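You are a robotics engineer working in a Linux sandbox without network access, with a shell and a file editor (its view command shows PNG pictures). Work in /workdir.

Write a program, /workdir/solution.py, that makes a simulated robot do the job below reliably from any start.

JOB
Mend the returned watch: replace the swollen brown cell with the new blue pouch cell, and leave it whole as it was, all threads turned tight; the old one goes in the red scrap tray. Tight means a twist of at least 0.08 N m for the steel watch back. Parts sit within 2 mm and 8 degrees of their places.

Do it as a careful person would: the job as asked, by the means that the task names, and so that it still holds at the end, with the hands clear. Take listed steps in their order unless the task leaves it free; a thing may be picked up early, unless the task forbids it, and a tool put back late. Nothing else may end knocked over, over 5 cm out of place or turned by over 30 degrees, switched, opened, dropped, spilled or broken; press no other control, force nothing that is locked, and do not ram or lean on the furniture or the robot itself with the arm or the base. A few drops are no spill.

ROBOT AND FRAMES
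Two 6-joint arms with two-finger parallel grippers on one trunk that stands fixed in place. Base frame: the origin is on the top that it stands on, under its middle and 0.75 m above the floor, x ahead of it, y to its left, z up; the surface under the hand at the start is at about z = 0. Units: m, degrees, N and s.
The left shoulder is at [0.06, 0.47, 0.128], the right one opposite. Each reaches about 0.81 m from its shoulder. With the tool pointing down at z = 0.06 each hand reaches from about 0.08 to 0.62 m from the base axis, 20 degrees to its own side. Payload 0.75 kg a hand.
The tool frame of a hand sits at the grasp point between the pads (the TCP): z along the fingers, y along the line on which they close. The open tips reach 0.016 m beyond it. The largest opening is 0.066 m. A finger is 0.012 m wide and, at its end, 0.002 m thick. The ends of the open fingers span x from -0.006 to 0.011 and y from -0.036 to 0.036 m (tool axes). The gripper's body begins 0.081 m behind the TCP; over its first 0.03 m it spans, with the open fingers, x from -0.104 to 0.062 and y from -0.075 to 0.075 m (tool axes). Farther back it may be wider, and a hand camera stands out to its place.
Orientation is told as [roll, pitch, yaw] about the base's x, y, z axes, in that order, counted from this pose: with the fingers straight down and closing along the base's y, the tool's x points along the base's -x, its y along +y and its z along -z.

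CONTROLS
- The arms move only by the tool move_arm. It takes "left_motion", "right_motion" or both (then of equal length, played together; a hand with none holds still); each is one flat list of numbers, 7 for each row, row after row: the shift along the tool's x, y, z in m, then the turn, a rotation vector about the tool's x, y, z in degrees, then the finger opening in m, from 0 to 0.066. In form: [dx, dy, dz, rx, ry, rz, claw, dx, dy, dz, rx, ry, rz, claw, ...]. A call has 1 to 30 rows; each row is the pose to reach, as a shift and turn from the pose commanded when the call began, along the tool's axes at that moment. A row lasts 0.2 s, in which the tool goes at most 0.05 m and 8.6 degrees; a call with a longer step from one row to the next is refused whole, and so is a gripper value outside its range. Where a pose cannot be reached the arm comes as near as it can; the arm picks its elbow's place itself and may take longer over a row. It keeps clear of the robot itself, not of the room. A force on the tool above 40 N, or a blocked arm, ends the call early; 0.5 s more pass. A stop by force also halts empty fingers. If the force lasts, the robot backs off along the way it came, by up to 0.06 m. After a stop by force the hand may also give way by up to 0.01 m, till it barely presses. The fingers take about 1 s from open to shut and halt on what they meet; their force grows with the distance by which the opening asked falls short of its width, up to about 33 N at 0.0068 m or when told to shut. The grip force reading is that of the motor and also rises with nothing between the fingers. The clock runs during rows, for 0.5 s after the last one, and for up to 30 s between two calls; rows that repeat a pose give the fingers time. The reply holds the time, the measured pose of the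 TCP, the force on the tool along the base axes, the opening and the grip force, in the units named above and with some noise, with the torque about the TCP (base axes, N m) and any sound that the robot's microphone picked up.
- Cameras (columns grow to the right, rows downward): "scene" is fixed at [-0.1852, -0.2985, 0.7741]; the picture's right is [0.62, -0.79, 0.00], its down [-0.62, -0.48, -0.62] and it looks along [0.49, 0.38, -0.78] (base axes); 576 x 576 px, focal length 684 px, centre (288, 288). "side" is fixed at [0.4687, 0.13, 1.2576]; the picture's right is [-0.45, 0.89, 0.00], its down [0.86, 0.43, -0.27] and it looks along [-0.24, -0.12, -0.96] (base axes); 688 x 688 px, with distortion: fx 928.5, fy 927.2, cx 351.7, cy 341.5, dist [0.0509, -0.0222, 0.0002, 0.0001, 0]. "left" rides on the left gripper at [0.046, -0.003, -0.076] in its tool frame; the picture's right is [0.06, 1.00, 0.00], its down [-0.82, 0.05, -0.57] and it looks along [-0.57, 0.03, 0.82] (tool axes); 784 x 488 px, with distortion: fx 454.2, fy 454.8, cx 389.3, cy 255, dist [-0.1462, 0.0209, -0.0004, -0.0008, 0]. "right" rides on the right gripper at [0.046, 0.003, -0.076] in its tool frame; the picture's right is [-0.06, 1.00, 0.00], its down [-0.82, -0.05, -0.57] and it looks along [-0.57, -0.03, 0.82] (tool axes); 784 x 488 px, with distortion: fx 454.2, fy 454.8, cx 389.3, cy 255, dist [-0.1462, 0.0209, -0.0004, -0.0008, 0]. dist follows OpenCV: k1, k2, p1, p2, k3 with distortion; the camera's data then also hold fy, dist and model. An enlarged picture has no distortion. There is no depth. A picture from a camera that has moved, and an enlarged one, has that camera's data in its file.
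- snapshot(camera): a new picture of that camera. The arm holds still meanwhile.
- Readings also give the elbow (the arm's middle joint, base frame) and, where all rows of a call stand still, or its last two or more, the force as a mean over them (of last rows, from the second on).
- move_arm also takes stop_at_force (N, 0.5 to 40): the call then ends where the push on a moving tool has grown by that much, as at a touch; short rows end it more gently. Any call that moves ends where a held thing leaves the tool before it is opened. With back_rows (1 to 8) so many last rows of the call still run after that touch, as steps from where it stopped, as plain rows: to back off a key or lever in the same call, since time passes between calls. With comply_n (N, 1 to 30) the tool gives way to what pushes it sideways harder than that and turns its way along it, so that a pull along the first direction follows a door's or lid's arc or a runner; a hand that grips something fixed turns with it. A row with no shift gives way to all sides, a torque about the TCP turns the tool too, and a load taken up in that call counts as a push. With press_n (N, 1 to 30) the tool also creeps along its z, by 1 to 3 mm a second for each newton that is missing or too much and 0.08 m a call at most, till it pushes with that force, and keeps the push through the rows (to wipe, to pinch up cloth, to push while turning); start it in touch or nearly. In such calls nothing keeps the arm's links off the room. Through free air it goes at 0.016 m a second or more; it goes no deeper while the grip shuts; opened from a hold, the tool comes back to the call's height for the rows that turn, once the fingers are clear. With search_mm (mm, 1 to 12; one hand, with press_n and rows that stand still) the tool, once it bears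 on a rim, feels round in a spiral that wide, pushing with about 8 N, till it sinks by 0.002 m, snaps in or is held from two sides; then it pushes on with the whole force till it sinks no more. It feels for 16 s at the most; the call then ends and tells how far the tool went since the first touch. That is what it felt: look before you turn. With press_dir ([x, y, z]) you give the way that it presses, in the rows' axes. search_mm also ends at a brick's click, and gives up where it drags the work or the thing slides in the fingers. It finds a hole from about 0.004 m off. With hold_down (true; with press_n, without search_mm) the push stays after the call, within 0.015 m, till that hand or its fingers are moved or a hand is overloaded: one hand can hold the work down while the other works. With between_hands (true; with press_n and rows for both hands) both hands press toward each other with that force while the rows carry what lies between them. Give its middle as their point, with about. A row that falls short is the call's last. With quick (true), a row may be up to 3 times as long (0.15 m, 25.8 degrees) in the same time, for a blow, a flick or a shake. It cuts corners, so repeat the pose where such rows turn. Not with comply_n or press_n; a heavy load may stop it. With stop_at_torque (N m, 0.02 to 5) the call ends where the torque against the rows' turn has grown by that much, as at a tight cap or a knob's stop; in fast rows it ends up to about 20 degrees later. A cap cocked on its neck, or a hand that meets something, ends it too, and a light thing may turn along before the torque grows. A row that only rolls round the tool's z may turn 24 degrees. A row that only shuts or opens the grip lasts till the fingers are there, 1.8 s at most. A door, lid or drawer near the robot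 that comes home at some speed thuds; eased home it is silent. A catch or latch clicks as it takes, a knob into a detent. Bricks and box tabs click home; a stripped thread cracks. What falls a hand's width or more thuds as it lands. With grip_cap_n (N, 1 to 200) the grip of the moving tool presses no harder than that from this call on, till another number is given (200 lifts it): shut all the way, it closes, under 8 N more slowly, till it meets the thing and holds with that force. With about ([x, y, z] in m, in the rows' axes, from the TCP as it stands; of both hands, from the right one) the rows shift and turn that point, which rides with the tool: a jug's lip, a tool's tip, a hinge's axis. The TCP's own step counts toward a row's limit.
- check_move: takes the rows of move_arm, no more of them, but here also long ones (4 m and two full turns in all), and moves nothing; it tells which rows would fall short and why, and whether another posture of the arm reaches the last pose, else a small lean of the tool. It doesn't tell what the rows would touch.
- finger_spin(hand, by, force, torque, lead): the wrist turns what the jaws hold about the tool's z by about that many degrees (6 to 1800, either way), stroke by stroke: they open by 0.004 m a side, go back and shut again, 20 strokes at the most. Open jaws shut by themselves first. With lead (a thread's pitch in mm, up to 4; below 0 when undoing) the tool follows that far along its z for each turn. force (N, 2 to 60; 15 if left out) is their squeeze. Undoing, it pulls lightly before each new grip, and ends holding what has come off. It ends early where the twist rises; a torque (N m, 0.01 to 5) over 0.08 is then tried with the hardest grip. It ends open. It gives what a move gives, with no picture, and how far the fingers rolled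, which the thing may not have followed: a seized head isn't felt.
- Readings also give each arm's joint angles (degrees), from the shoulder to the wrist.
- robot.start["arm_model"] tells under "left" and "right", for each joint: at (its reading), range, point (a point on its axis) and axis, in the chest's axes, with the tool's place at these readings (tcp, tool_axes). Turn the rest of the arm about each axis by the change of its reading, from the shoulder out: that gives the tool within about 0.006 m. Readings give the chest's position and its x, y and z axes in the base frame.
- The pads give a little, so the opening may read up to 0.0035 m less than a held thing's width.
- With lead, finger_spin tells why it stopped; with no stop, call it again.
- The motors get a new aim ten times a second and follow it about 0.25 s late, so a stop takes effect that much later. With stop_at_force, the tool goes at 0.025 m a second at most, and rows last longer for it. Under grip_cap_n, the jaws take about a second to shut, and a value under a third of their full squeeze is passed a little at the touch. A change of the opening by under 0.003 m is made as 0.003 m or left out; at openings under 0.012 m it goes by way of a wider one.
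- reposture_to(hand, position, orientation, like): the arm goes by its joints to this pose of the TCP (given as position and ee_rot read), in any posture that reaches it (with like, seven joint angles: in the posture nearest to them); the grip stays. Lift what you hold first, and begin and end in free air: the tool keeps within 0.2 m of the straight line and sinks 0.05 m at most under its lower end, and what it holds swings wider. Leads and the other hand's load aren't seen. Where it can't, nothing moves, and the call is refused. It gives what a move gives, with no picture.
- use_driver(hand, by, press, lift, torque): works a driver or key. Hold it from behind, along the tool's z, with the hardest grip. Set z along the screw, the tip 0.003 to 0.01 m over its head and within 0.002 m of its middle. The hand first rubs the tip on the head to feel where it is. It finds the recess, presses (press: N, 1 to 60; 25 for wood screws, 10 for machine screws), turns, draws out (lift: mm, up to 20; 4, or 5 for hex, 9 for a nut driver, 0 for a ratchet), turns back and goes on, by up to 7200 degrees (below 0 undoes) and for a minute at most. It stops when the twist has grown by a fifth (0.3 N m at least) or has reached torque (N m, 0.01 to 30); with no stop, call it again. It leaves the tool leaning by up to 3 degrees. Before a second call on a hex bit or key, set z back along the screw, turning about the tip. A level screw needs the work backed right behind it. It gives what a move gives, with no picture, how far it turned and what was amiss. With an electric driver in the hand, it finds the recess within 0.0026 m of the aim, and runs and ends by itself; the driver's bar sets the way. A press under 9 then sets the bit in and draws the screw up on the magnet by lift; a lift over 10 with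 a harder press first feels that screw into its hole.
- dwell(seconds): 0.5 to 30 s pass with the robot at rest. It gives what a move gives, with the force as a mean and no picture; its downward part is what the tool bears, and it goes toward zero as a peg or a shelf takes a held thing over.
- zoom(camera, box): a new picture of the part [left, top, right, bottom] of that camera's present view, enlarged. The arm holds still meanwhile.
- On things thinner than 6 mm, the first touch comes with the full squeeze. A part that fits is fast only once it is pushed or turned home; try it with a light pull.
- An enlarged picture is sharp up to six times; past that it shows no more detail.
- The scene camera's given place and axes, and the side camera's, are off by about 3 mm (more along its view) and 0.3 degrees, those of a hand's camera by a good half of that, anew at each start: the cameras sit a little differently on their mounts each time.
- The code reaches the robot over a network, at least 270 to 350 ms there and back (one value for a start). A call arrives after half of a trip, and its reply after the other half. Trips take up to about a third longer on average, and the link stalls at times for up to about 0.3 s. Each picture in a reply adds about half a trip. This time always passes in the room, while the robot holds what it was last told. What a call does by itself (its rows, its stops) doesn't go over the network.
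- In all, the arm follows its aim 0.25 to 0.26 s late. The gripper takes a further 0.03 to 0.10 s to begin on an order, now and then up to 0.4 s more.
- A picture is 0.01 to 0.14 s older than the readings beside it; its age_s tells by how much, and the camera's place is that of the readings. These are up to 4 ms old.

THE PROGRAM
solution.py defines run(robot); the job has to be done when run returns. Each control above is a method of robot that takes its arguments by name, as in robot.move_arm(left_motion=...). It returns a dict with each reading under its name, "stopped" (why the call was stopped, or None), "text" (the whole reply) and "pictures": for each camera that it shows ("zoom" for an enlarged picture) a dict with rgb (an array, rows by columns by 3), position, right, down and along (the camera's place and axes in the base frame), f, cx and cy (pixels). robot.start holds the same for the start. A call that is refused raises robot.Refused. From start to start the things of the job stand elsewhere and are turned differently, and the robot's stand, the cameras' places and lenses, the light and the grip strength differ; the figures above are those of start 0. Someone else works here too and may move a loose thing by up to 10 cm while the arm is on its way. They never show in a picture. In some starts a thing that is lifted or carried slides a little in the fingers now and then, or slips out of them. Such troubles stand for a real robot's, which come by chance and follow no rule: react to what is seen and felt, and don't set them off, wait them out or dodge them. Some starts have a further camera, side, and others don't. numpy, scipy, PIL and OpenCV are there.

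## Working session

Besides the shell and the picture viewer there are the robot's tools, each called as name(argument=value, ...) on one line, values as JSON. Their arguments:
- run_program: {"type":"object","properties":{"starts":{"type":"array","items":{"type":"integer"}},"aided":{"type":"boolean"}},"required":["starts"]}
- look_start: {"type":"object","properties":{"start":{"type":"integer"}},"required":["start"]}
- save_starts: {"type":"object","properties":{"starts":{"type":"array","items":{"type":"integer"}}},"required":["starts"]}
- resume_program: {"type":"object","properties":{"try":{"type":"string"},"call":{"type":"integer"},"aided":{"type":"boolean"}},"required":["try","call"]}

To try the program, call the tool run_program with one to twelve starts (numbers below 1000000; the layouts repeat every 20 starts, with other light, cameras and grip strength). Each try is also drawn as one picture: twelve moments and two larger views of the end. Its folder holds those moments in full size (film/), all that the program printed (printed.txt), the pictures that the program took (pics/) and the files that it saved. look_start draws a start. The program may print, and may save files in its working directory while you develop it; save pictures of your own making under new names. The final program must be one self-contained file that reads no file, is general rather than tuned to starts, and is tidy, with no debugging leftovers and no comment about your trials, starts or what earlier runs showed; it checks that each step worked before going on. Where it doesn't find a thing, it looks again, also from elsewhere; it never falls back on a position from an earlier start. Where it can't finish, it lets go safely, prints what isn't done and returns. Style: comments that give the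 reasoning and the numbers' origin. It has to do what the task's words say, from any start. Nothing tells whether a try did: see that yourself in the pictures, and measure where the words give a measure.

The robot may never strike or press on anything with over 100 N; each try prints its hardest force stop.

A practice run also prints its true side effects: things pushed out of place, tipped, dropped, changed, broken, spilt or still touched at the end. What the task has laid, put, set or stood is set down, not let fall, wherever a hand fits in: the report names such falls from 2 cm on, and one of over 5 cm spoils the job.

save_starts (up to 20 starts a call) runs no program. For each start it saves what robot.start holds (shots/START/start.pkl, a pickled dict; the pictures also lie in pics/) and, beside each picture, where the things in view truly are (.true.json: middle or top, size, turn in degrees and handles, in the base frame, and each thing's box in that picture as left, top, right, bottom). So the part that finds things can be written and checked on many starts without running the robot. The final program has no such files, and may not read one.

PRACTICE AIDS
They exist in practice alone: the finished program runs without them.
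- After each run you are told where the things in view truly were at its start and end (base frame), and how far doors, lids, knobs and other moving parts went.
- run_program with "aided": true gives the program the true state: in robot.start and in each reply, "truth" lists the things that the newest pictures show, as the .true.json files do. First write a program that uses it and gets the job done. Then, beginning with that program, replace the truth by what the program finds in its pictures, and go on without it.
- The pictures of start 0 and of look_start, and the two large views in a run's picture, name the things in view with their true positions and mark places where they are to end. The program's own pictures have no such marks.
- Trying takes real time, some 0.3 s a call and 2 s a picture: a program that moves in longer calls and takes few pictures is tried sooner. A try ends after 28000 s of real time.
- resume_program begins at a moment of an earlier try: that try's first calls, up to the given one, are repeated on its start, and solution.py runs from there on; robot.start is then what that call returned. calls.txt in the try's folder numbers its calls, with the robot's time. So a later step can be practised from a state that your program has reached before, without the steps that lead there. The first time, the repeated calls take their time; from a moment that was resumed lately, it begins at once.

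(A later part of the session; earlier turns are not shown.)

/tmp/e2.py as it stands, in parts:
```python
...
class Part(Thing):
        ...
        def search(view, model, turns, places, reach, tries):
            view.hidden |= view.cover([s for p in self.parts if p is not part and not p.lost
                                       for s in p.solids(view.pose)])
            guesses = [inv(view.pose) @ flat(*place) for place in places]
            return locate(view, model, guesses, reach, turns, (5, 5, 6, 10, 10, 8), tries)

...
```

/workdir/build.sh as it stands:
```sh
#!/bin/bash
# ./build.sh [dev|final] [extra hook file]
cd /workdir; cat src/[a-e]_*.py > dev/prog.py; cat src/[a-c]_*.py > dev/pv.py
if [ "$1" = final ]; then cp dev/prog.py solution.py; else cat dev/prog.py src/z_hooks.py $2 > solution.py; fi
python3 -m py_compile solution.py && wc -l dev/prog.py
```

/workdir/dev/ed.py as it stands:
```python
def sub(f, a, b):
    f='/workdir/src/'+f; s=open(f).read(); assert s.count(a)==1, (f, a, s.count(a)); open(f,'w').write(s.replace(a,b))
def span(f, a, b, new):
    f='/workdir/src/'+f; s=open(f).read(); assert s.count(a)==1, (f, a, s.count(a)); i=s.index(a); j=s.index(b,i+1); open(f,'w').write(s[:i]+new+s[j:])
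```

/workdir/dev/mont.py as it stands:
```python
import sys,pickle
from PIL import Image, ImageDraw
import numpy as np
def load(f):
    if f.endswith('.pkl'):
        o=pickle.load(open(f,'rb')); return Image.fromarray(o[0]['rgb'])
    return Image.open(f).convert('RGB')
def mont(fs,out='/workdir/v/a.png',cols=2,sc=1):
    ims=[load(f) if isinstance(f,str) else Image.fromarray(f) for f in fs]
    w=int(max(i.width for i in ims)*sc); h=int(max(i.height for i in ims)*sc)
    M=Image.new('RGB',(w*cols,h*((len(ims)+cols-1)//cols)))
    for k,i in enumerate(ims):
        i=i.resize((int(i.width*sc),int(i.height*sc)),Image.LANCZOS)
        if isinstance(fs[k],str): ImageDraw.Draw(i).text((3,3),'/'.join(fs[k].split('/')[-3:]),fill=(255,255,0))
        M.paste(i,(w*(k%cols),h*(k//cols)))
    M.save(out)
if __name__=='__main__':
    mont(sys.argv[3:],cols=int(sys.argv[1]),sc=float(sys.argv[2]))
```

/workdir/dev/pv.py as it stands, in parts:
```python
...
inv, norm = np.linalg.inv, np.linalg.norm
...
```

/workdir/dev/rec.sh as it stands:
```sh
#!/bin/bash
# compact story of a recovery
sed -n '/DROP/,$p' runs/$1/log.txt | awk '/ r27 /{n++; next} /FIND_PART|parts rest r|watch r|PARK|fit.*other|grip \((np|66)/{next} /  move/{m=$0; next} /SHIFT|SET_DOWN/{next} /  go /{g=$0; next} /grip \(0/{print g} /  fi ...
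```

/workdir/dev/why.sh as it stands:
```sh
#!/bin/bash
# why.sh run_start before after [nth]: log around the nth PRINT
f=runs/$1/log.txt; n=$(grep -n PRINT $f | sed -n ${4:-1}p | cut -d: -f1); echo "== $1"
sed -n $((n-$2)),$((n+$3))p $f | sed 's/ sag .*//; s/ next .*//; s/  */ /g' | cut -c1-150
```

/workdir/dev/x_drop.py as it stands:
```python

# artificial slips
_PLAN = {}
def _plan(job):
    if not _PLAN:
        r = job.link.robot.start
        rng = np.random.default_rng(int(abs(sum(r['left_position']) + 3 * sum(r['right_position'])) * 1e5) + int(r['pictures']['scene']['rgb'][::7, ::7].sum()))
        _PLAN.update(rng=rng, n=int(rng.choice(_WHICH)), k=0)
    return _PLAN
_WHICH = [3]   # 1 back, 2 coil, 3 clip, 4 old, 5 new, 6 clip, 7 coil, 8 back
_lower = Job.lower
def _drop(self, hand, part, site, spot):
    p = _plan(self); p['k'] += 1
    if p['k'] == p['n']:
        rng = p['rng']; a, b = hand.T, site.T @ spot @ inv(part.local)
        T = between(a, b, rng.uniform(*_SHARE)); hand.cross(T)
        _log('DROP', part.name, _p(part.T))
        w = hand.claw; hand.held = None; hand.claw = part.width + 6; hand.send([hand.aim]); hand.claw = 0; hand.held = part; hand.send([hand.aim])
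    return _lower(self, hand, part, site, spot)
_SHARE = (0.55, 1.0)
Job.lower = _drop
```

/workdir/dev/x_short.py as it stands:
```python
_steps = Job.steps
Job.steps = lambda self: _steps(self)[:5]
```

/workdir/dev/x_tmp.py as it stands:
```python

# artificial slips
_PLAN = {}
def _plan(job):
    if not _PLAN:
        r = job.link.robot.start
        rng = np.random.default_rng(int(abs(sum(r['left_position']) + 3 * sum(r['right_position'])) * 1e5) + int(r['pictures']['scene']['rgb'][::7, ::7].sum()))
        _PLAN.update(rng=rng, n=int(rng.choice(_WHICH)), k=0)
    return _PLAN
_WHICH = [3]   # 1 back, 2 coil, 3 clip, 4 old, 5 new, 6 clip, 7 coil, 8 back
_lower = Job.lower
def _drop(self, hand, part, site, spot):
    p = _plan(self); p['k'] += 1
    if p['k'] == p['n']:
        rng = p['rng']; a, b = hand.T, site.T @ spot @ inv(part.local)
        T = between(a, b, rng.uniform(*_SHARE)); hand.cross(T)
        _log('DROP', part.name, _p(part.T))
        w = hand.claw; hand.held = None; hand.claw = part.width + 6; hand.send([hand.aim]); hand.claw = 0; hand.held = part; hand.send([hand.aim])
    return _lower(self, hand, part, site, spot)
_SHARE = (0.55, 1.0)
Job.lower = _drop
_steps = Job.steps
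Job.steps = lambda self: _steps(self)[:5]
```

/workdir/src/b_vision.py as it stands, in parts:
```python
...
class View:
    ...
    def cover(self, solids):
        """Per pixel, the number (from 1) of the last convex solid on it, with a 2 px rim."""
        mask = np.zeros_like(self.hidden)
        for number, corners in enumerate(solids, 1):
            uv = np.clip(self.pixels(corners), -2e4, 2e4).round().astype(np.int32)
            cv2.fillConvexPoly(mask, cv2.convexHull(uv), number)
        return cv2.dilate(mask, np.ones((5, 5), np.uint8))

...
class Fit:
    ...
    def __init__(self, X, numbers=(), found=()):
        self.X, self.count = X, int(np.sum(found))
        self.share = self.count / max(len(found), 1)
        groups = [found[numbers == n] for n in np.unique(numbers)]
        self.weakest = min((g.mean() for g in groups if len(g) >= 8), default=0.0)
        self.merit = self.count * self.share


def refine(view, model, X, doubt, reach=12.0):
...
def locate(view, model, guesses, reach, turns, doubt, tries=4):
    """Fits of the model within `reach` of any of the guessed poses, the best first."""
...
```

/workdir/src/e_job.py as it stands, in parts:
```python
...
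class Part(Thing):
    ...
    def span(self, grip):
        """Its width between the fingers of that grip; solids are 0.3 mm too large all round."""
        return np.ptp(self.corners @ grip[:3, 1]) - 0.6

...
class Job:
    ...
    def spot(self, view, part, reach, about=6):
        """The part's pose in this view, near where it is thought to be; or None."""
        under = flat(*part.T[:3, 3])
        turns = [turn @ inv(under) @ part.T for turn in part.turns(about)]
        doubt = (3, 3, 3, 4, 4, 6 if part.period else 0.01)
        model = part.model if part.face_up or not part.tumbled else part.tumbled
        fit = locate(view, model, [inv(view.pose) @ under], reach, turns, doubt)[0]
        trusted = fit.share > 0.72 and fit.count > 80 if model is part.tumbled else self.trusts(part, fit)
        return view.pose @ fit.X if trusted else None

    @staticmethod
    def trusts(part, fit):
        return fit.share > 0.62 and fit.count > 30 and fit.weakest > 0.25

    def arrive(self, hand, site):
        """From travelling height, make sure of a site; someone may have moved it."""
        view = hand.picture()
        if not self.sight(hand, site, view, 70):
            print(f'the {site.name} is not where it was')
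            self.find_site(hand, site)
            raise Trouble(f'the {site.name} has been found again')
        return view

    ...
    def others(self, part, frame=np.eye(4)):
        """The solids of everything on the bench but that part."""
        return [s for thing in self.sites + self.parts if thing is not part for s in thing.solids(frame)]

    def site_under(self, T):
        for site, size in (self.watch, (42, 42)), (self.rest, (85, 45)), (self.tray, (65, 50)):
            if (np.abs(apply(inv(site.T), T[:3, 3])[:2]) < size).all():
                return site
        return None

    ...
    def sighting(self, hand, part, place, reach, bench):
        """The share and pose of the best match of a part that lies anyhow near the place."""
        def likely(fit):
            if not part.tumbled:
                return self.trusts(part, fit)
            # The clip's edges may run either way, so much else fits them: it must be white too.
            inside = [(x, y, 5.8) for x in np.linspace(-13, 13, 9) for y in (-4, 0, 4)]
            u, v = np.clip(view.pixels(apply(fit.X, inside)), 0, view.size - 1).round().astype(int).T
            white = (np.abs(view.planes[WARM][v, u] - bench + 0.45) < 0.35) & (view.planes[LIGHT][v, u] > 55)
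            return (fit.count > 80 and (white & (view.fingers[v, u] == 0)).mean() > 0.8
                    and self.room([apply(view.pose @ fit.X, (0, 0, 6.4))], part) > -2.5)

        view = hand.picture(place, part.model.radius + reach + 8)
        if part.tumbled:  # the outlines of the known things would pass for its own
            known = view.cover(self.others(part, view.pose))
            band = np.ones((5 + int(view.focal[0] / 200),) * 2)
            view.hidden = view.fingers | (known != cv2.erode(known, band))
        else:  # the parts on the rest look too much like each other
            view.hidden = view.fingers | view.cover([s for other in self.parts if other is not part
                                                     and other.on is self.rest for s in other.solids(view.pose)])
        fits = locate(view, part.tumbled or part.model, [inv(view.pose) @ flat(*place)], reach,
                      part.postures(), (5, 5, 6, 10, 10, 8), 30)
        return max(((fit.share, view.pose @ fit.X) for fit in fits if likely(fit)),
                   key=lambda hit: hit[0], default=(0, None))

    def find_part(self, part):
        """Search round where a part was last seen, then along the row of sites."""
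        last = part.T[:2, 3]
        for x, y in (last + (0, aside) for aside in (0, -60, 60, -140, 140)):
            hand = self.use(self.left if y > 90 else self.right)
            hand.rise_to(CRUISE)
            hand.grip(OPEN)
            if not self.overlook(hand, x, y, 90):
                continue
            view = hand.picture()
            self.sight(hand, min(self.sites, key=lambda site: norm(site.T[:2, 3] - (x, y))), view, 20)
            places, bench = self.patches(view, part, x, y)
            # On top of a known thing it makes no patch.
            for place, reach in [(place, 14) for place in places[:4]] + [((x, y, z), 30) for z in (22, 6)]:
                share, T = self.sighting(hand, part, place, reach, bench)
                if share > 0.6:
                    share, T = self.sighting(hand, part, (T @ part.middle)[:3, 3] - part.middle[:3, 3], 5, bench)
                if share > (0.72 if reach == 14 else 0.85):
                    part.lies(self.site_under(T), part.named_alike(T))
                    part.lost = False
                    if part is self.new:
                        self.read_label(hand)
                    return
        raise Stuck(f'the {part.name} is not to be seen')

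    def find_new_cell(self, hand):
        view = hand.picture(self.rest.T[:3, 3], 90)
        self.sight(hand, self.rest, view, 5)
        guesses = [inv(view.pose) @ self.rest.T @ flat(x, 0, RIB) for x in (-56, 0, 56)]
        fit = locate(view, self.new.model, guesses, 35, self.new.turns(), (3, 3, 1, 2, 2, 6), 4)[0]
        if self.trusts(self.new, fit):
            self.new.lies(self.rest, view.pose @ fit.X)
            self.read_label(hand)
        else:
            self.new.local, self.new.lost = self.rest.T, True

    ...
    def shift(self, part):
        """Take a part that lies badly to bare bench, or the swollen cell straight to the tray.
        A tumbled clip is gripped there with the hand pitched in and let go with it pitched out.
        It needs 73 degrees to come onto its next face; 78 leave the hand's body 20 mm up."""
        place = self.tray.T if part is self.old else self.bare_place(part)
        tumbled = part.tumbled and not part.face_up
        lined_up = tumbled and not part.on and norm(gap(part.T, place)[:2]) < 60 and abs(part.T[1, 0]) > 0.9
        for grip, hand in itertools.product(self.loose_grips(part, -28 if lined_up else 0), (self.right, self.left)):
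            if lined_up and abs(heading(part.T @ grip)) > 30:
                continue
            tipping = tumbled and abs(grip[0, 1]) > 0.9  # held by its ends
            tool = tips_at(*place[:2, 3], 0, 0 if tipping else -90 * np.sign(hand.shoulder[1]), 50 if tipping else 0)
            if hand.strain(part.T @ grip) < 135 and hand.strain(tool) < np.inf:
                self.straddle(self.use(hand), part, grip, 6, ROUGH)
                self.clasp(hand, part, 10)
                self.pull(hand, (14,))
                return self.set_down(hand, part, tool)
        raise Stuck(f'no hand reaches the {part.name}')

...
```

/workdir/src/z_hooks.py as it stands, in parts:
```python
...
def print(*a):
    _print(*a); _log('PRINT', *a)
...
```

```bash
cd /workdir && cat > dev/p1.py <<'EOF'
from ed import *
span('e_job.py', "        if part.tumbled:  # the outlines of the known things", "        else:  # the parts on the rest look", '''        if part.tumbled:
            self.hide_outlines(view, part)
''')
sub('e_job.py', '''    def site_under(self, T):''', '''    def hide_outlines(self, view, part):
        """A tumbled clip may have any straight edges, so keep it off those of the other things."""
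        known = view.cover(self.others(part, view.pose))
        band = np.ones((5 + int(view.focal[0] / 200),) * 2)  # their 2 px rims and about a mm
        view.hidden = view.fingers | (known != cv2.erode(known, band))

    def site_under(self, T):''')
span('e_job.py', "        model = part.model if part.face_up or not part.tumbled else part.tumbled", "    def arrive(", '''        model = part.model
        if part.tumbled and not part.face_up:
            model = part.tumbled
            self.hide_outlines(view, part)
        fit = locate(view, model, [inv(view.pose) @ under], reach, turns, doubt)[0]
        return view.pose @ fit.X if fit.sound else None

''')
sub('e_job.py', "                return self.trusts(part, fit)\n", "                return fit.sound\n")
sub('e_job.py', "        if self.trusts(self.new, fit):", "        if fit.sound:")
sub('e_job.py', "                if share > (0.72 if reach == 14 else 0.85):", "                if share > 0.78:  # ribs and rims that look like a part reach 0.7")
sub('b_vision.py', '''        self.merit = self.count * self.share
''', '''        self.merit = self.count * self.share
        self.sound = self.share > 0.62 and self.count > 30 and self.weakest > 0.25
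''')
EOF
cd dev && python3 p1.py && cd .. && ./build.sh && grep -n "weakest" src/*.py && cat > dev/r12.py <<'EOF'
import glob,re
for f in sorted(glob.glob('runs/031*/log.txt')):
    L=[l for l in open(f) if ' clip r7 ' in l or ' clip r22' in l or ' clip r5 ' in l]
    print(f[5:17], ' '.join('%s/%s/%s'%re.search(r'share (\S+) n(\d+) weak (\S+)',l).groups() for l in L[3:22]))
EOF
python3 dev/r12.py
```

```text
1534 dev/prog.py
src/b_vision.py:185:    (count), their share, and the share on the edge that was found worst (weakest)."""
src/b_vision.py:191:        self.weakest = min((g.mean() for g in groups if len(g) >= 8), default=0.0)
src/b_vision.py:193:        self.sound = self.share > 0.62 and self.count > 30 and self.weakest > 0.25
src/z_hooks.py:30:    _log('   fit', 'pic%d' % getattr(view, 'n', -1), name, 'r%g share %.2f n%d weak %.2f' % (reach, f.share, f.count, f.weakest), 'off', gap(np.eye(4), inv(g) @ f.X), 'next %.2f' % (fits[1].share if len(fits) > 1 else 0), '%.1fs' % (time.process_time() - t0))
031_start500 0.93/95/0.65 0.97/99/0.85 0.86/64/0.65 0.92/94/0.70
031_start503 0.97/184/0.83 0.91/173/0.67 0.84/186/0.00 0.83/158/0.17 0.76/129/0.08 0.90/204/0.80 0.81/153/0.00 0.95/181/0.58 0.90/171/0.97 0.34/52/0.00 0.87/165/0.75 0.31/59/0.00 0.83/187/0.75 0.37/64/0.00 0.89/169/0.83 0.33/63/0.00
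031_start507 0.88/157/0.87 0.88/168/0.83 0.91/205/0.90 0.71/119/0.00 0.13/24/0.00 0.95/211/0.80 0.97/181/0.87 0.93/173/0.83 0.98/222/1.00 0.80/122/0.00 0.74/69/0.08 0.73/164/0.25 0.71/161/0.00 0.74/164/0.10 0.73/165/0.00 0.57/128/0.00 0.84/119/0.38 0.60/104/0.17 0.84/103/0.00
031_start509 0.88/163/0.50 0.95/97/0.75 0.89/91/0.50 0.94/68/0.80 0.90/92/0.55
031_start511 0.99/101/0.95 0.96/98/0.80 0.97/215/0.75 0.99/101/0.95 0.98/100/0.90 0.97/216/0.79 0.98/100/0.90 0.95/97/0.75 0.84/189/0.00 0.95/97/0.75 0.93/95/0.65 0.95/176/0.75 0.92/94/0.60 0.94/96/0.70 0.92/65/0.75 0.96/98/0.80
031_start512 0.98/187/0.92 0.97/185/0.93 0.89/202/0.75 0.69/132/0.00 0.73/139/0.00 0.76/115/0.08 0.75/167/0.00 0.74/149/0.00 0.82/124/0.42 0.73/121/0.08 0.87/194/0.00 0.78/149/0.00 1.00/190/1.00 0.86/195/0.75 0.71/134/0.00 0.69/131/0.00 0.73/147/0.08 0.69/156/0.08 0.69/139/0.00
031_start516 0.76/116/0.42 0.53/98/0.25 0.66/150/0.00 0.81/154/0.67 0.72/78/0.25 0.85/92/0.67 0.65/148/0.38 0.73/161/0.40 0.73/162/0.00 0.61/137/0.03 0.75/162/0.46 0.73/138/0.00 0.75/170/0.00 0.62/98/0.00 0.77/174/0.00 0.81/108/0.50 0.61/88/0.00 0.67/151/0.08 0.66/150/0.00
031_start518 0.95/97/0.75 0.97/99/0.85 0.94/208/0.35 0.97/99/0.85 0.96/98/0.80 0.88/64/0.80 0.97/99/0.85
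```

```bash
cd /workdir && cat > dev/p1.py <<'EOF'
from ed import *
span('e_job.py', "        model = part.model\n        if part.tumbled and not part.face_up:", "    def arrive(", '''        tumbled = part.tumbled and not part.face_up
        if tumbled:
            self.hide_outlines(view, part)
        fit = locate(view, part.tumbled if tumbled else part.model, [inv(view.pose) @ under], reach, turns, doubt)[0]
        sound = fit.share > 0.72 and fit.count > 80 if tumbled else fit.sound  # some faces' edges never show
        return view.pose @ fit.X if sound else None

''')
EOF
cd dev && python3 p1.py && cd .. && cat dev/x_drop.py dev/x_short.py > dev/x_tmp.py; ./build.sh dev dev/x_tmp.py
```

```text
1534 dev/prog.py
```

run_program(starts=[500,503,507,509,511,512,516,518])

```text
start 500: the program ran to its end; ended at 466 s after 268 calls; force stops 0; side effects: none; picture: runs/032_start500/film.png
truly, at the start (base frame, m): blue pouch cell middle [0.186, -0.149, 0.015], turned -93.0 degrees; round watch case middle [0.32, -0.07, 0.019], turned -90.0 degrees; steel watch back middle [0.32, -0.07, 0.026], turned -90.0 degrees; red scrap tray top [0.3, 0.159, 0.004], turned -117.0 degrees; red scrap tray middle [0.3, 0.159, 0.013], turned -117.0 degrees; repair leaflet middle [0.523, -0.026, 0.133], turned -96.0 degrees; small blue parts rest middle [0.205, -0.206, 0.006], turned -93.0 degrees
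truly, at the end (base frame, m): blue pouch cell middle [0.186, -0.149, 0.015], turned -93.0 degrees; copper charging coil middle [0.231, -0.159, 0.013], turned -93.0 degrees; round watch case middle [0.32, -0.07, 0.019], turned -90.0 degrees; white cell clip middle [0.224, -0.257, 0.011], turned -3.0 degrees; steel watch back middle [0.206, -0.207, 0.019], turned 152.0 degrees; swollen brown cell middle [0.32, -0.07, 0.024], turned -90.0 degrees; red scrap tray top [0.3, 0.159, 0.004], turned -117.0 degrees; small blue parts rest middle [0.205, -0.206, 0.006], turned -93.0 degrees; repair leaflet middle [0.523, -0.026, 0.133], turned -96.0 degrees; red scrap tray middle [0.3, 0.159, 0.013], turned -117.0 degrees
take out the clip: the clip has left the fingers
The watch is mended.

start 503: the program ran to its end; ended at 638 s after 376 calls; force stops 0; side effects: none; picture: runs/032_start503/film.png
truly, at the start (base frame, m): blue pouch cell middle [0.129, -0.184, 0.015], turned -88.0 degrees; round watch case middle [0.22, -0.07, 0.019], turned -90.0 degrees; steel watch back middle [0.22, -0.07, 0.026], turned -90.0 degrees; red scrap tray top [0.118, 0.124, 0.004], turned -94.0 degrees; repair leaflet middle [0.41, -0.163, 0.133], turned -89.0 degrees; red scrap tray middle [0.118, 0.124, 0.013], turned -94.0 degrees; small blue parts rest middle [0.153, -0.24, 0.006], turned -88.0 degrees
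truly, at the end (base frame, m): blue pouch cell middle [0.129, -0.184, 0.015], turned -88.0 degrees; copper charging coil middle [0.173, -0.189, 0.013], turned -88.0 degrees; round watch case middle [0.22, -0.07, 0.019], turned -90.0 degrees; white cell clip middle [0.177, -0.288, 0.011], turned 2.0 degrees; steel watch back middle [0.154, -0.239, 0.019], turned 154.0 degrees; swollen brown cell middle [0.22, -0.07, 0.024], turned -90.0 degrees; red scrap tray top [0.118, 0.124, 0.004], turned -94.0 degrees; small blue parts rest middle [0.153, -0.239, 0.006], turned -88.0 degrees; repair leaflet middle [0.41, -0.163, 0.133], turned -89.0 degrees; red scrap tray middle [0.118, 0.124, 0.013], turned -94.0 degrees
take out the clip: the clip has left the fingers
take out the clip: the clip is not where it should be
take out the clip: the clip is not where it should be
take out the clip: the clip is not where it should be
take out the clip: the clip is not where it should be
take out the clip: the clip is not where it should be
The watch is mended.

start 507: the program ran to its end; ended at 287 s after 158 calls; force stops 0; side effects: none; picture: runs/032_start507/film.png
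truly, at the start (base frame, m): blue pouch cell middle [0.001, -0.201, 0.015], turned -76.0 degrees; round watch case middle [0.12, -0.07, 0.019], turned -90.0 degrees; steel watch back middle [0.12, -0.07, 0.026], turned -90.0 degrees; red scrap tray top [0.12, 0.128, 0.004], turned -72.0 degrees; repair leaflet middle [0.374, -0.084, 0.133], turned -94.0 degrees; red scrap tray middle [0.12, 0.128, 0.013], turned -72.0 degrees; small blue parts rest middle [0.036, -0.25, 0.006], turned -76.0 degrees
truly, at the end (base frame, m): blue pouch cell middle [0.001, -0.201, 0.015], turned -76.0 degrees; copper charging coil middle [0.12, -0.07, 0.029], turned -90.0 degrees; round watch case middle [0.12, -0.07, 0.019], turned -90.0 degrees; white cell clip middle [0.12, -0.07, 0.026], turned -90.0 degrees; steel watch back middle [0.084, -0.225, 0.01], turned -119.0 degrees; swollen brown cell middle [0.12, -0.07, 0.024], turned -90.0 degrees; red scrap tray top [0.12, 0.128, 0.004], turned -72.0 degrees; small blue parts rest middle [0.036, -0.25, 0.006], turned -76.0 degrees; red scrap tray middle [0.12, 0.128, 0.013], turned -72.0 degrees; repair leaflet middle [0.374, -0.084, 0.133], turned -94.0 degrees
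lay the back aside: the back has left the fingers
Giving up: the back is not to be seen.  Not done: lay the back aside; take out the coil; take out the clip.

start 509: the program ran to its end; ended at 381 s after 225 calls; force stops 0; side effects: none; picture: runs/032_start509/film.png
truly, at the start (base frame, m): blue pouch cell middle [0.13, -0.117, 0.015], turned -100.0 degrees; round watch case middle [0.12, 0.03, 0.019], turned -90.0 degrees; steel watch back middle [0.12, 0.03, 0.026], turned -90.0 degrees; red scrap tray top [0.012, 0.196, 0.004], turned -61.0 degrees; repair leaflet middle [0.362, -0.003, 0.133], turned -77.0 degrees; small blue parts rest middle [0.143, -0.176, 0.006], turned -100.0 degrees; red scrap tray middle [0.012, 0.196, 0.013], turned -61.0 degrees
truly, at the end (base frame, m): blue pouch cell middle [0.13, -0.117, 0.015], turned -100.0 degrees; copper charging coil middle [0.171, -0.13, 0.013], turned -100.0 degrees; round watch case middle [0.12, 0.03, 0.019], turned -90.0 degrees; white cell clip middle [0.156, -0.228, 0.011], turned -10.0 degrees; steel watch back middle [0.142, -0.175, 0.019], turned 136.0 degrees; swollen brown cell middle [0.12, 0.03, 0.024], turned -90.0 degrees; red scrap tray top [0.012, 0.196, 0.004], turned -61.0 degrees; small blue parts rest middle [0.143, -0.175, 0.006], turned -100.0 degrees; repair leaflet middle [0.362, -0.003, 0.133], turned -77.0 degrees
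take out the clip: the clip has left the fingers
The watch is mended.

start 511: the program ran to its end; ended at 646 s after 360 calls; force stops 0; side effects: none; picture: runs/032_start511/film.png
truly, at the start (base frame, m): blue pouch cell middle [0.087, -0.097, 0.015], turned -97.0 degrees; round watch case middle [0.22, -0.07, 0.019], turned -90.0 degrees; steel watch back middle [0.22, -0.07, 0.026], turned -90.0 degrees; red scrap tray top [0.131, 0.067, 0.004], turned -78.0 degrees; repair leaflet middle [0.429, -0.082, 0.133], turned -95.0 degrees; red scrap tray middle [0.131, 0.067, 0.013], turned -78.0 degrees; small blue parts rest middle [0.102, -0.155, 0.006], turned -97.0 degrees
truly, at the end (base frame, m): blue pouch cell middle [0.087, -0.097, 0.015], turned -97.0 degrees; copper charging coil middle [0.13, -0.108, 0.013], turned -97.0 degrees; round watch case middle [0.22, -0.07, 0.019], turned -90.0 degrees; white cell clip middle [0.117, -0.208, 0.011], turned -7.0 degrees; steel watch back middle [0.103, -0.155, 0.019], turned 147.0 degrees; swollen brown cell middle [0.22, -0.07, 0.024], turned -90.0 degrees; red scrap tray top [0.131, 0.067, 0.004], turned -78.0 degrees; small blue parts rest middle [0.102, -0.155, 0.006], turned -97.0 degrees; red scrap tray middle [0.131, 0.067, 0.013], turned -78.0 degrees; repair leaflet middle [0.429, -0.082, 0.133], turned -95.0 degrees
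take out the clip: the clip has left the fingers
take out the clip: the fingers have missed the clip
take out the clip: the clip is not where it should be
The watch is mended.

start 512: the program ran to its end; ended at 393 s after 218 calls; force stops 0; side effects: none; picture: runs/032_start512/film.png
truly, at the start (base frame, m): blue pouch cell middle [0.042, -0.208, 0.015], turned -79.0 degrees; round watch case middle [0.12, -0.02, 0.019], turned -90.0 degrees; steel watch back middle [0.12, -0.02, 0.026], turned -90.0 degrees; red scrap tray top [0.101, 0.179, 0.004], turned -122.0 degrees; repair leaflet middle [0.369, -0.017, 0.133], turned -103.0 degrees; red scrap tray middle [0.101, 0.179, 0.013], turned -122.0 degrees; small blue parts rest middle [0.074, -0.259, 0.006], turned -79.0 degrees
truly, at the end (base frame, m): blue pouch cell middle [0.042, -0.208, 0.015], turned -79.0 degrees; copper charging coil middle [0.087, -0.204, 0.013], turned -79.0 degrees; round watch case middle [0.12, -0.02, 0.019], turned -90.0 degrees; white cell clip middle [0.105, -0.303, 0.011], turned 11.0 degrees; steel watch back middle [0.075, -0.258, 0.019], turned 158.0 degrees; swollen brown cell middle [0.12, -0.02, 0.024], turned -90.0 degrees; red scrap tray top [0.101, 0.179, 0.004], turned -122.0 degrees; small blue parts rest middle [0.074, -0.259, 0.006], turned -79.0 degrees; repair leaflet middle [0.369, -0.017, 0.133], turned -103.0 degrees; red scrap tray middle [0.101, 0.179, 0.013], turned -122.0 degrees
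take out the clip: the clip has left the fingers
The watch is mended.

start 516: the program ran to its end; ended at 710 s after 426 calls; force stops 0; side effects: none; picture: runs/032_start516/film.png
truly, at the start (base frame, m): blue pouch cell middle [0.156, -0.131, 0.015], turned -125.0 degrees; round watch case middle [0.17, 0.03, 0.019], turned -90.0 degrees; steel watch back middle [0.17, 0.03, 0.026], turned -90.0 degrees; red scrap tray top [0.074, 0.167, 0.004], turned -114.0 degrees; repair leaflet middle [0.425, -0.051, 0.133], turned -94.0 degrees; small blue parts rest middle [0.143, -0.19, 0.006], turned -125.0 degrees; red scrap tray middle [0.074, 0.167, 0.013], turned -114.0 degrees
truly, at the end (base frame, m): blue pouch cell middle [0.156, -0.132, 0.015], turned -125.0 degrees; copper charging coil middle [0.188, -0.161, 0.013], turned -125.0 degrees; round watch case middle [0.17, 0.03, 0.019], turned -90.0 degrees; white cell clip middle [0.106, -0.198, 0.009], turned -33.0 degrees; steel watch back middle [0.151, -0.206, 0.015], turned 141.0 degrees; swollen brown cell middle [0.17, 0.03, 0.024], turned -90.0 degrees; red scrap tray top [0.074, 0.167, 0.004], turned -114.0 degrees; small blue parts rest middle [0.142, -0.191, 0.006], turned -125.0 degrees; repair leaflet middle [0.425, -0.051, 0.133], turned -94.0 degrees; red scrap tray middle [0.074, 0.167, 0.013], turned -114.0 degrees
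take out the clip: the clip has left the fingers
take out the clip: the fingers have missed the clip
take out the clip: the fingers have missed the clip
take out the clip: the fingers have missed the clip
take out the clip: the fingers have missed the clip
take out the clip: the fingers have missed the clip
take out the clip: the fingers have missed the clip
take out the clip: the fingers have missed the clip
take out the clip: the fingers have missed the clip
take out the clip: the fingers have missed the clip
Giving up: ten tries have failed.  Not done: take out the clip.

start 518: the program ran to its end; ended at 568 s after 324 calls; force stops 1, the hardest at 40 N; side effects: none; picture: runs/032_start518/film.png
truly, at the start (base frame, m): blue pouch cell middle [0.153, -0.13, 0.015], turned -56.0 degrees; round watch case middle [0.27, 0.03, 0.019], turned -90.0 degrees; steel watch back middle [0.27, 0.03, 0.026], turned -90.0 degrees; red scrap tray top [0.201, 0.216, 0.004], turned -102.0 degrees; repair leaflet middle [0.496, -0.083, 0.133], turned -78.0 degrees; small blue parts rest middle [0.202, -0.164, 0.006], turned -56.0 degrees; red scrap tray middle [0.201, 0.216, 0.013], turned -102.0 degrees
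truly, at the end (base frame, m): blue pouch cell middle [0.153, -0.13, 0.015], turned -56.0 degrees; copper charging coil middle [0.193, -0.11, 0.013], turned -92.0 degrees; round watch case middle [0.27, 0.03, 0.019], turned -90.0 degrees; white cell clip middle [0.249, -0.193, 0.011], turned -146.0 degrees; steel watch back middle [0.204, -0.164, 0.019], turned 180.0 degrees; swollen brown cell middle [0.27, 0.03, 0.024], turned -90.0 degrees; red scrap tray top [0.201, 0.216, 0.004], turned -102.0 degrees; small blue parts rest middle [0.202, -0.165, 0.006], turned -56.0 degrees; repair leaflet middle [0.496, -0.083, 0.133], turned -78.0 degrees; red scrap tray middle [0.201, 0.216, 0.013], turned -102.0 degrees
take out the coil: the coil has left the fingers
take out the clip: the fingers have missed the clip
take out the clip: the clip has left the fingers
take out the clip: the clip is not where it should be
take out the clip: the right hand was stopped: stopped in row 5 (right hand): the force on the tool passed its limit at 40 N (the readings are from after the stop); the commanded pose is now the measured one
The watch is mended.
```

```bash
cd /workdir; dev/why.sh 032_start507 14 70 | grep -v "  move" | cut -c1-140
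```

```text
== 032_start507
 182.0 roll (np.float64(-119.45467863978178), 8) head -30 w 57.6 [0.2, -0.8, -0.3] [0.01, 0.07, 0.01]
 182.0 go 0 err [ 0.38 0.38 0.85 -0.55 0.27 0.04] tipz 26.3 F [0.2, -0.8, -0.3]
 184.8 grip (0, 20) w 44.7 f 18.4
 190.1 roll (np.float64(119.85256234713606), 6) head 90 w 44.7 [-1.9, -6.5, -1.2] [0.2, -0.28, -0.05]
 192.5 grip (np.float64(57.99425922323393),) w 57.6 f 0.0
 196.6 roll (np.float64(-119.65913334169356), 8) head -30 w 57.6 [-0.2, -1.3, -0.2] [-0.05, 0.05, 0.04]
 198.1 go 1 err [ 0.58 0.48 0.55 -0.51 0.36 0.15] tipz 26.0 F [1.8, 7.2, 2.0]
 200.8 grip (0, 20) w 44.4 f 19.0
 205.9 roll (np.float64(119.65643973652647), 6) head 90 w 44.4 [-1.8, -6.8, -0.7] [0.27, -0.12, 0.0]
 208.1 grip (0, 20) w 44.4 f 18.6
 210.4 move r [122. -75. 55.] err [ 0. -0.1 -1.8] F [-1.5, -0.6, -8.0]
 210.4 PUT right back parts rest real 224
 211.9 move r [122. -75. 58.] err [ 0.1 0. -1.9] F [-0.7, -0.7, -8.3]
 216.9 TEXT stopped in row 6 (right hand): the held thing left the tool; the commanded pose is now the measured one
 217.9 PRINT lay the back aside: the back has left the fingers
 219.6 FIND_PART back real 234
 222.4 grip (66.0,) w 66.0 f 0.1
 224.9 move r [ 65. -199. 106.] err [ 0.7 -0.2 0.18] F [-0.2, 1.4, -9.0]
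 231.6 move r [ 40. -198. 106.] err [0.18 1.56 0.25] F [1.2, -8.5, -1.7]
 231.6 fit pic17 parts rest r10 share 0.99 n450 weak 0.62 off [-4.93 -2.8 -0.15 -0.14 -0.04 -0.23]
 231.6 fit pic18 back r14 share 0.42 n28 weak 0.42 off [ 0.5 3.31 0.2 -35.58 -0.37 0.16]
 231.6 fit pic19 back r14 share 0.53 n18 weak 0.53 off [ -8.52 0.79 2.02 -43.39 -10.7 28.12]
 231.6 fit pic20 back r14 share 0.41 n21 weak 0.41 off [ 5.72 -13.61 -3.32 -39.29 -8.01 1.81]
 231.6 fit pic21 back r30 share 0.46 n31 weak 0.46 off [ 10.87 -31.07 1.12 19.56 35.31 116.29]
 231.6 fit pic22 back r30 share 0.43 n29 weak 0.43 off [ 20.8 -33.94 1.82 19.6 38.48 116.22]
 238.9 grip (66.0,) w 66.0 f 0.1
 241.2 move r [ 41. -260. 105.] err [ 0.57 -1.14 -1.41] F [0.0, 11.6, -1.2]
 241.2 fit pic23 parts rest r10 share 0.97 n417 weak 0.38 off [ 0.69 2.92 -0.59 -0.32 -0.2 0.02]
 241.2 fit pic24 back r14 share 0.42 n28 weak 0.42 off [ -1.21 3.66 0.81 10.81 41.24 145.17]
 241.2 fit pic25 back r30 share 0.42 n28 weak 0.42 off [ 12.81 23.93 0.7 -19.97 0.27 -0.05]
 241.2 fit pic26 back r30 share 0.39 n26 weak 0.39 off [ 22.51 28.13 0.77 -22.02 -6.51 29.72]
 247.0 grip (66.0,) w 66.0 f 0.1
 253.3 move r [ 66. -164. 106.] err [ 1.77 -0.58 0.29] F [-1.8, -11.2, -3.0]
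 253.3 fit pic27 watch r10 share 0.80 n211 weak 0.09 off [3.09 5.76 1.44 0.03 0.2 0.32]
 253.3 fit pic27 watch r20 share 0.80 n211 weak 0.09 off [ 2.93 5.84 1.17 -0.01 0.35 0.36]
 253.3 fit pic28 back r30 share 0.42 n28 weak 0.42 off [ 25.18 8.98 0.82 16.85 50. 116.49]
 253.3 fit pic29 back r30 share 0.40 n27 weak 0.40 off [ 23.61 22.04 0.67 25.12 50.09 113.28]
 258.2 grip (66.0,) w 66.0 f 0.1
 264.5 move r [ 28. -266. 106.] err [-1.22 5.51 -0.41] F [-0.3, 12.3, -1.4]
 264.5 fit pic30 parts rest r10 share 0.98 n490 weak 0.71 off [ 1.69 0.16 -0.94 -0.08 -0.36 0.07]
 264.5 fit pic31 back r14 share 0.43 n29 weak 0.43 off [ -0.25 3.53 1. 10.21 48.53 144.07]
 264.5 fit pic32 back r30 share 0.46 n26 weak 0.46 off [-29.39 -8.86 2.18 48.27 -3.89 -1.57]
 264.5 fit pic33 back r30 share 0.48 n29 weak 0.48 off [-23.76 -18.86 2.62 47.28 -3.48 -1.41]
 270.1 grip (66.0,) w 66.0 f 0.0
 278.4 move r [ 64. -83. 106.] err [ 0.61 0.72 -0.31] F [-1.2, -13.4, -3.0]
 278.4 fit pic34 watch r10 share 0.72 n196 weak 0.00 off [-0.89 -3.76 0.91 -0.06 0.47 0.52]
 278.4 fit pic34 watch r20 share 0.73 n199 weak 0.00 off [-1.21 -3.48 0.22 0.08 0.78 0.68]
 278.4 fit pic35 back r30 share 0.39 n26 weak 0.39 off [ 21.37 -26.74 2.08 35.94 32.06 84.24]
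 278.4 fit pic36 back r30 share 0.31 n21 weak 0.31 off [ 23.24 -24.93 2. 36.17 35.17 84.51]
 278.4 PRINT Giving up: the back is not to be seen. Not done: lay the back aside; take out the coil; take out the clip.
 283.4 grip (66.0,) w 66.0 f 0.1
 285.5 move r [ 65. -83. 136.] err [ 0.1 -0.3 0.1] F [-0.5, -0.7, -7.2]
 287.0 move r [ 65. -82. 137.] err [0. 0.7 0.7] F [-0.6, -12.1, -3.5]
 287.0 END real 301
```

```bash
cd /workdir && python3 dev/mont.py 2 0.7 runs/032_start507/o017.jpg runs/032_start507/o018.jpg runs/032_start507/o021.jpg runs/032_start507/o023.jpg
```

```text
(no output)
```

View /workdir/v/a.png

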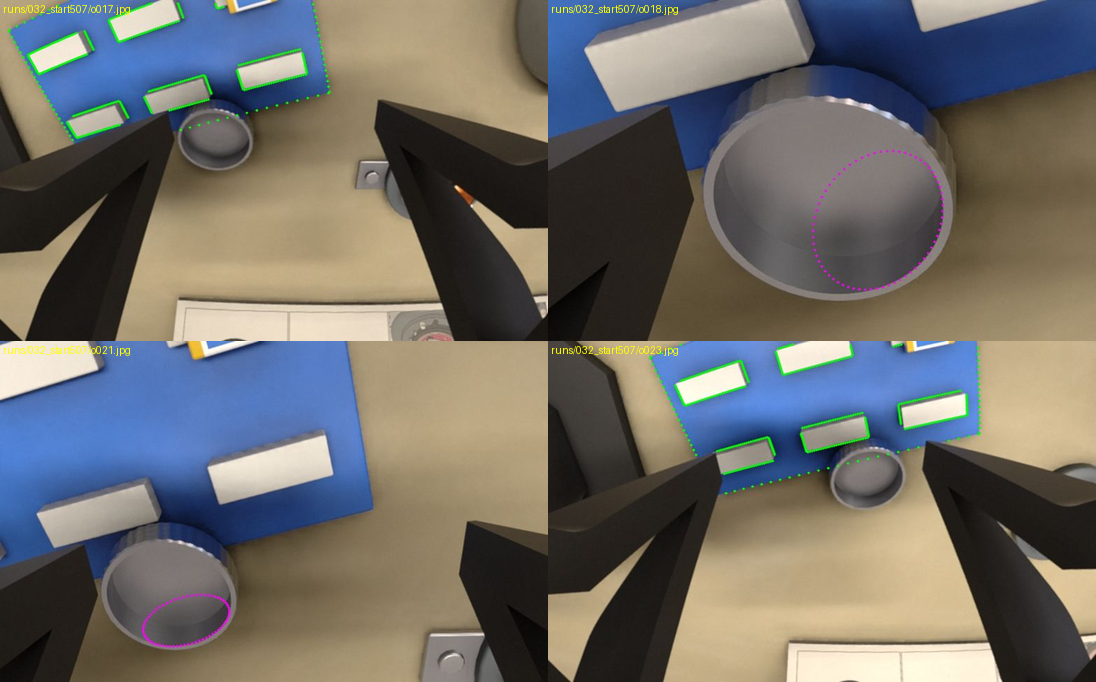

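```bash
cd /workdir && dev/rec.sh 032_start516 260 | head -40; echo; echo; dev/rec.sh 032_start503 260 | head -60
```

```text
 319 DROP clip [ 97 -192 42] [ 0 -0 -40]
 322  the clip has left the fingers
pic30 t0 r14 s87% n190;pic31 t0 r5 s87% n197;pic33 t0 r7 s86% n124; 345  [ 26 -26 14] [115 119 -20] 
pic34 t0 r7 s87% n125; 349  [ 26 -26 15] [115 118 -17] 
 352 go 1 err [-0 0 0 0 -0 -0] tipz 13 F [-2.6, -8.4, 2]
 355 grip (0, 10) w 0 f 21.8
 357  the fingers have missed the clip
pic36 t0 r14 s89% n202;pic37 t0 r5 s89% n201;pic39 t0 r7 s92% n209; 382  [ 26 -26 14] [115 119 -20] 
pic40 t0 r7 s88% n127; 392  [ 26 -26 14] [115 118 -18 ] 
 396 go 2 err [ 0 0 0 -0 0 0] tipz 13 F [-1.3, 7.3, 3]
 398 grip (0, 10) w 0 f 21.4
 401  the fingers have missed the clip
pic42 t0 r14 s89% n201;pic43 t0 r5 s89% n202;pic45 t0 r7 s92% n208; 426  [ 26 -26 14] [115 119 -20 ] 
pic46 t0 r7 s86% n124; 428  [ 26 -26 14] [115 118 -18] 
 437 go 5 err [-0 1 1 0 0 -0 ] tipz 12 F [0.9, 3.9, 9]
 439 grip (0, 10) w 0 f 20.9
 442  the fingers have missed the clip
pic48 t0 r14 s89% n201;pic49 t0 r5 s89% n201;pic51 t0 r7 s92% n207; 468  [ 26 -26 14] [115 119 -21] 
pic52 t0 r7 s87% n125; 472  [ 26 -26 15] [115 118 -17] 
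 480 go 5 err [-0 1 1 0 -0 0 ] tipz 12 F [0.7, 6.0, 10]
 483 grip (0, 10) w 0 f 21.1
 485  the fingers have missed the clip
pic54 t0 r14 s93% n204;pic55 t0 r5 s87% n197;pic57 t0 r7 s89% n195; 521  [ 27 -24 15] [-111 -113 -19 ] 
pic58 t0 r7 s89% n192; 528  [ 26 -21 16 ] [-112 -116 -21] 
 530 go 1 err [-0 0 -0 0. -0 0] tipz 13 F [-1.9, -7.5, 0]
 533 grip (0, 10) w 0 f 21.5
 535  the fingers have missed the clip
pic60 t0 r14 s89% n199;pic61 t0 r5 s88% n199;pic63 t0 r7 s90% n203; 570  [ 26 -26 14] [115 119 -20] 
pic64 t0 r7 s83% n119; 573  [ 26 -26 15] [115 118 -17] 
 580 go 4 err [-0 0 0 -0 -0 -0] tipz 13 F [0.4, -3.8, -1]
 583 grip (0, 10) w 0 f 21.1
 585  the fingers have missed the clip
pic66 t0 r14 s88% n196;pic67 t0 r5 s88% n198;pic69 t0 r7 s91% n206; 611  [ 26 -26 14 ] [115 119 -21] 
pic70 t0 r7 s83% n120; 616  [ 26 -26 15] [115 118 -18] 
 619 go 1 err [ 0 -0 0 0 -0 -0. ] tipz 13 F [-2.4, -8.9, -0]
 622 grip (0, 10) w 0 f 12.7
 624  the fingers have missed the clip
pic72 t0 r14 s89% n199;pic73 t0 r5 s88% n198;pic75 t0 r7 s91% n206; 649  [ 26 -26 14] [115 119 -20] 
pic76 t0 r7 s83% n120; 655  [ 26 -26 15 ] [114 120 -19] 
 659 go 2 err [-0 -0 -0 -0 0 -0 ] tipz 12 F [1.5, -2.4, -3]


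 310 DROP clip [ 190 -208 41 ] [ -0 0 -21]
 312  the clip has left the fingers
pic30 t0 r14 s84% n182;pic31 t0 r5 s86% n183;pic32 t0 r22 s84% n154; 329  [ 203 -189 9] [153 -87 -10] 
pic33 t0 r22 s85% n156; 334  [ 202 -189 9] [153 -87 -10 ] 
pic34 t0 r22 s92% n166; 337  [ 202 -189 9] [152 -87 -11] 
 339 go 1 err [ 0 0 0 -0 -0 0] tipz 6 F [-4.4, -7.5, 2]
 341 grip (0, 10) w 30 f 8.8
pic36 t0 r14 s90% n171;pic37 t0 r5 s89% n169;pic38 t0 r22 s62% n89; 390  the clip is not where it should be
pic40 t0 r14 s94% n179;pic41 t0 r5 s85% n161;pic42 t0 r22 s57% n83; 405  the clip is not where it should be
pic44 t0 r14 s94% n178;pic45 t0 r5 s82% n186;pic46 t0 r22 s60% n87; 421  the clip is not where it should be
pic48 t0 r14 s92% n175;pic49 t0 r5 s88% n168;pic50 t0 r22 s60% n87; 436  the clip is not where it should be
pic52 t0 r14 s93% n177;pic53 t0 r5 s89% n169;pic54 t0 r22 s69% n99; 451  the clip is not where it should be
pic56 t0 r14 s95% n181;pic57 t0 r5 s89% n169;pic58 t0 r22 s91% n98; 467  [ 82 -246 2] [-121 129 -1] 
pic59 t0 r22 s100% n190; 474  [ 80 -247 0] [-122 129 -0] 
pic60 t0 r22 s98% n186; 477  [ 79 -247 -0] [-123 130 -1] 
 480 go 1 err [ 0 0 0 0 -0 -0 ] tipz -4 F [-3.5, -7.5, 4]
 482 grip (0, 10) w 30 f 7.8
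pic62 t0 r14 s97% n185;pic63 t0 r5 s98% n186;pic64 t0 r22 s84% n139; 530  [ 73 -262 2] [-60 73 -67] 
pic65 t0 r22 s87% n143; 536  [ 71 -267 1] [-59 73 -68] 
pic66 t0 r22 s97% n216; 538  [ 70 -266 -3 ] [-66 68 -75 ] 
 541 go 1 err [ 0 0 -0 0 0 -0] tipz -5 F [-3.3, -7.3, 1]
 544 grip (0, 10) w 30 f 9.3
pic68 t0 r14 s81% n183;pic69 t0 r5 s90% n168; 582 TAKE clip
pic70 t0 r22 s93% n95; 588  [ 70 -271 -1] [ -0. -0 -91] 
pic71 t0 r22 s95% n97; 595  [ 68 -271 -0] [ 0 -0 -91] 
pic72 t0 r22 s93% n95; 597  [ 68 -271 -1] [ 0 -0 -90] 
 604 go 4 err [ 0 0 -0 -0 -0 0] tipz 1 F [-1.7, -3.3, 0]
 606 grip (0, 200) w 29 f 32.6
pic74 t0 r7 s92% n66; 620  [51 22 18] [-0 0 89] in hand [-0 0 -2] [ 1 -0 -89]
pic75 t0 r7 s93% n95; 628  [49 21 7] [-0 -0 89] 
 628 PRINT The watch is mended.
 638 END
```

```bash
cd /workdir && python3 dev/mont.py 3 0.55 runs/032_start516/o030.jpg runs/032_start516/o033.jpg runs/032_start516/o034.jpg runs/032_start503/o037.jpg runs/032_start503/o038.jpg runs/032_start503/o059.jpg
```

```text
(no output)
```

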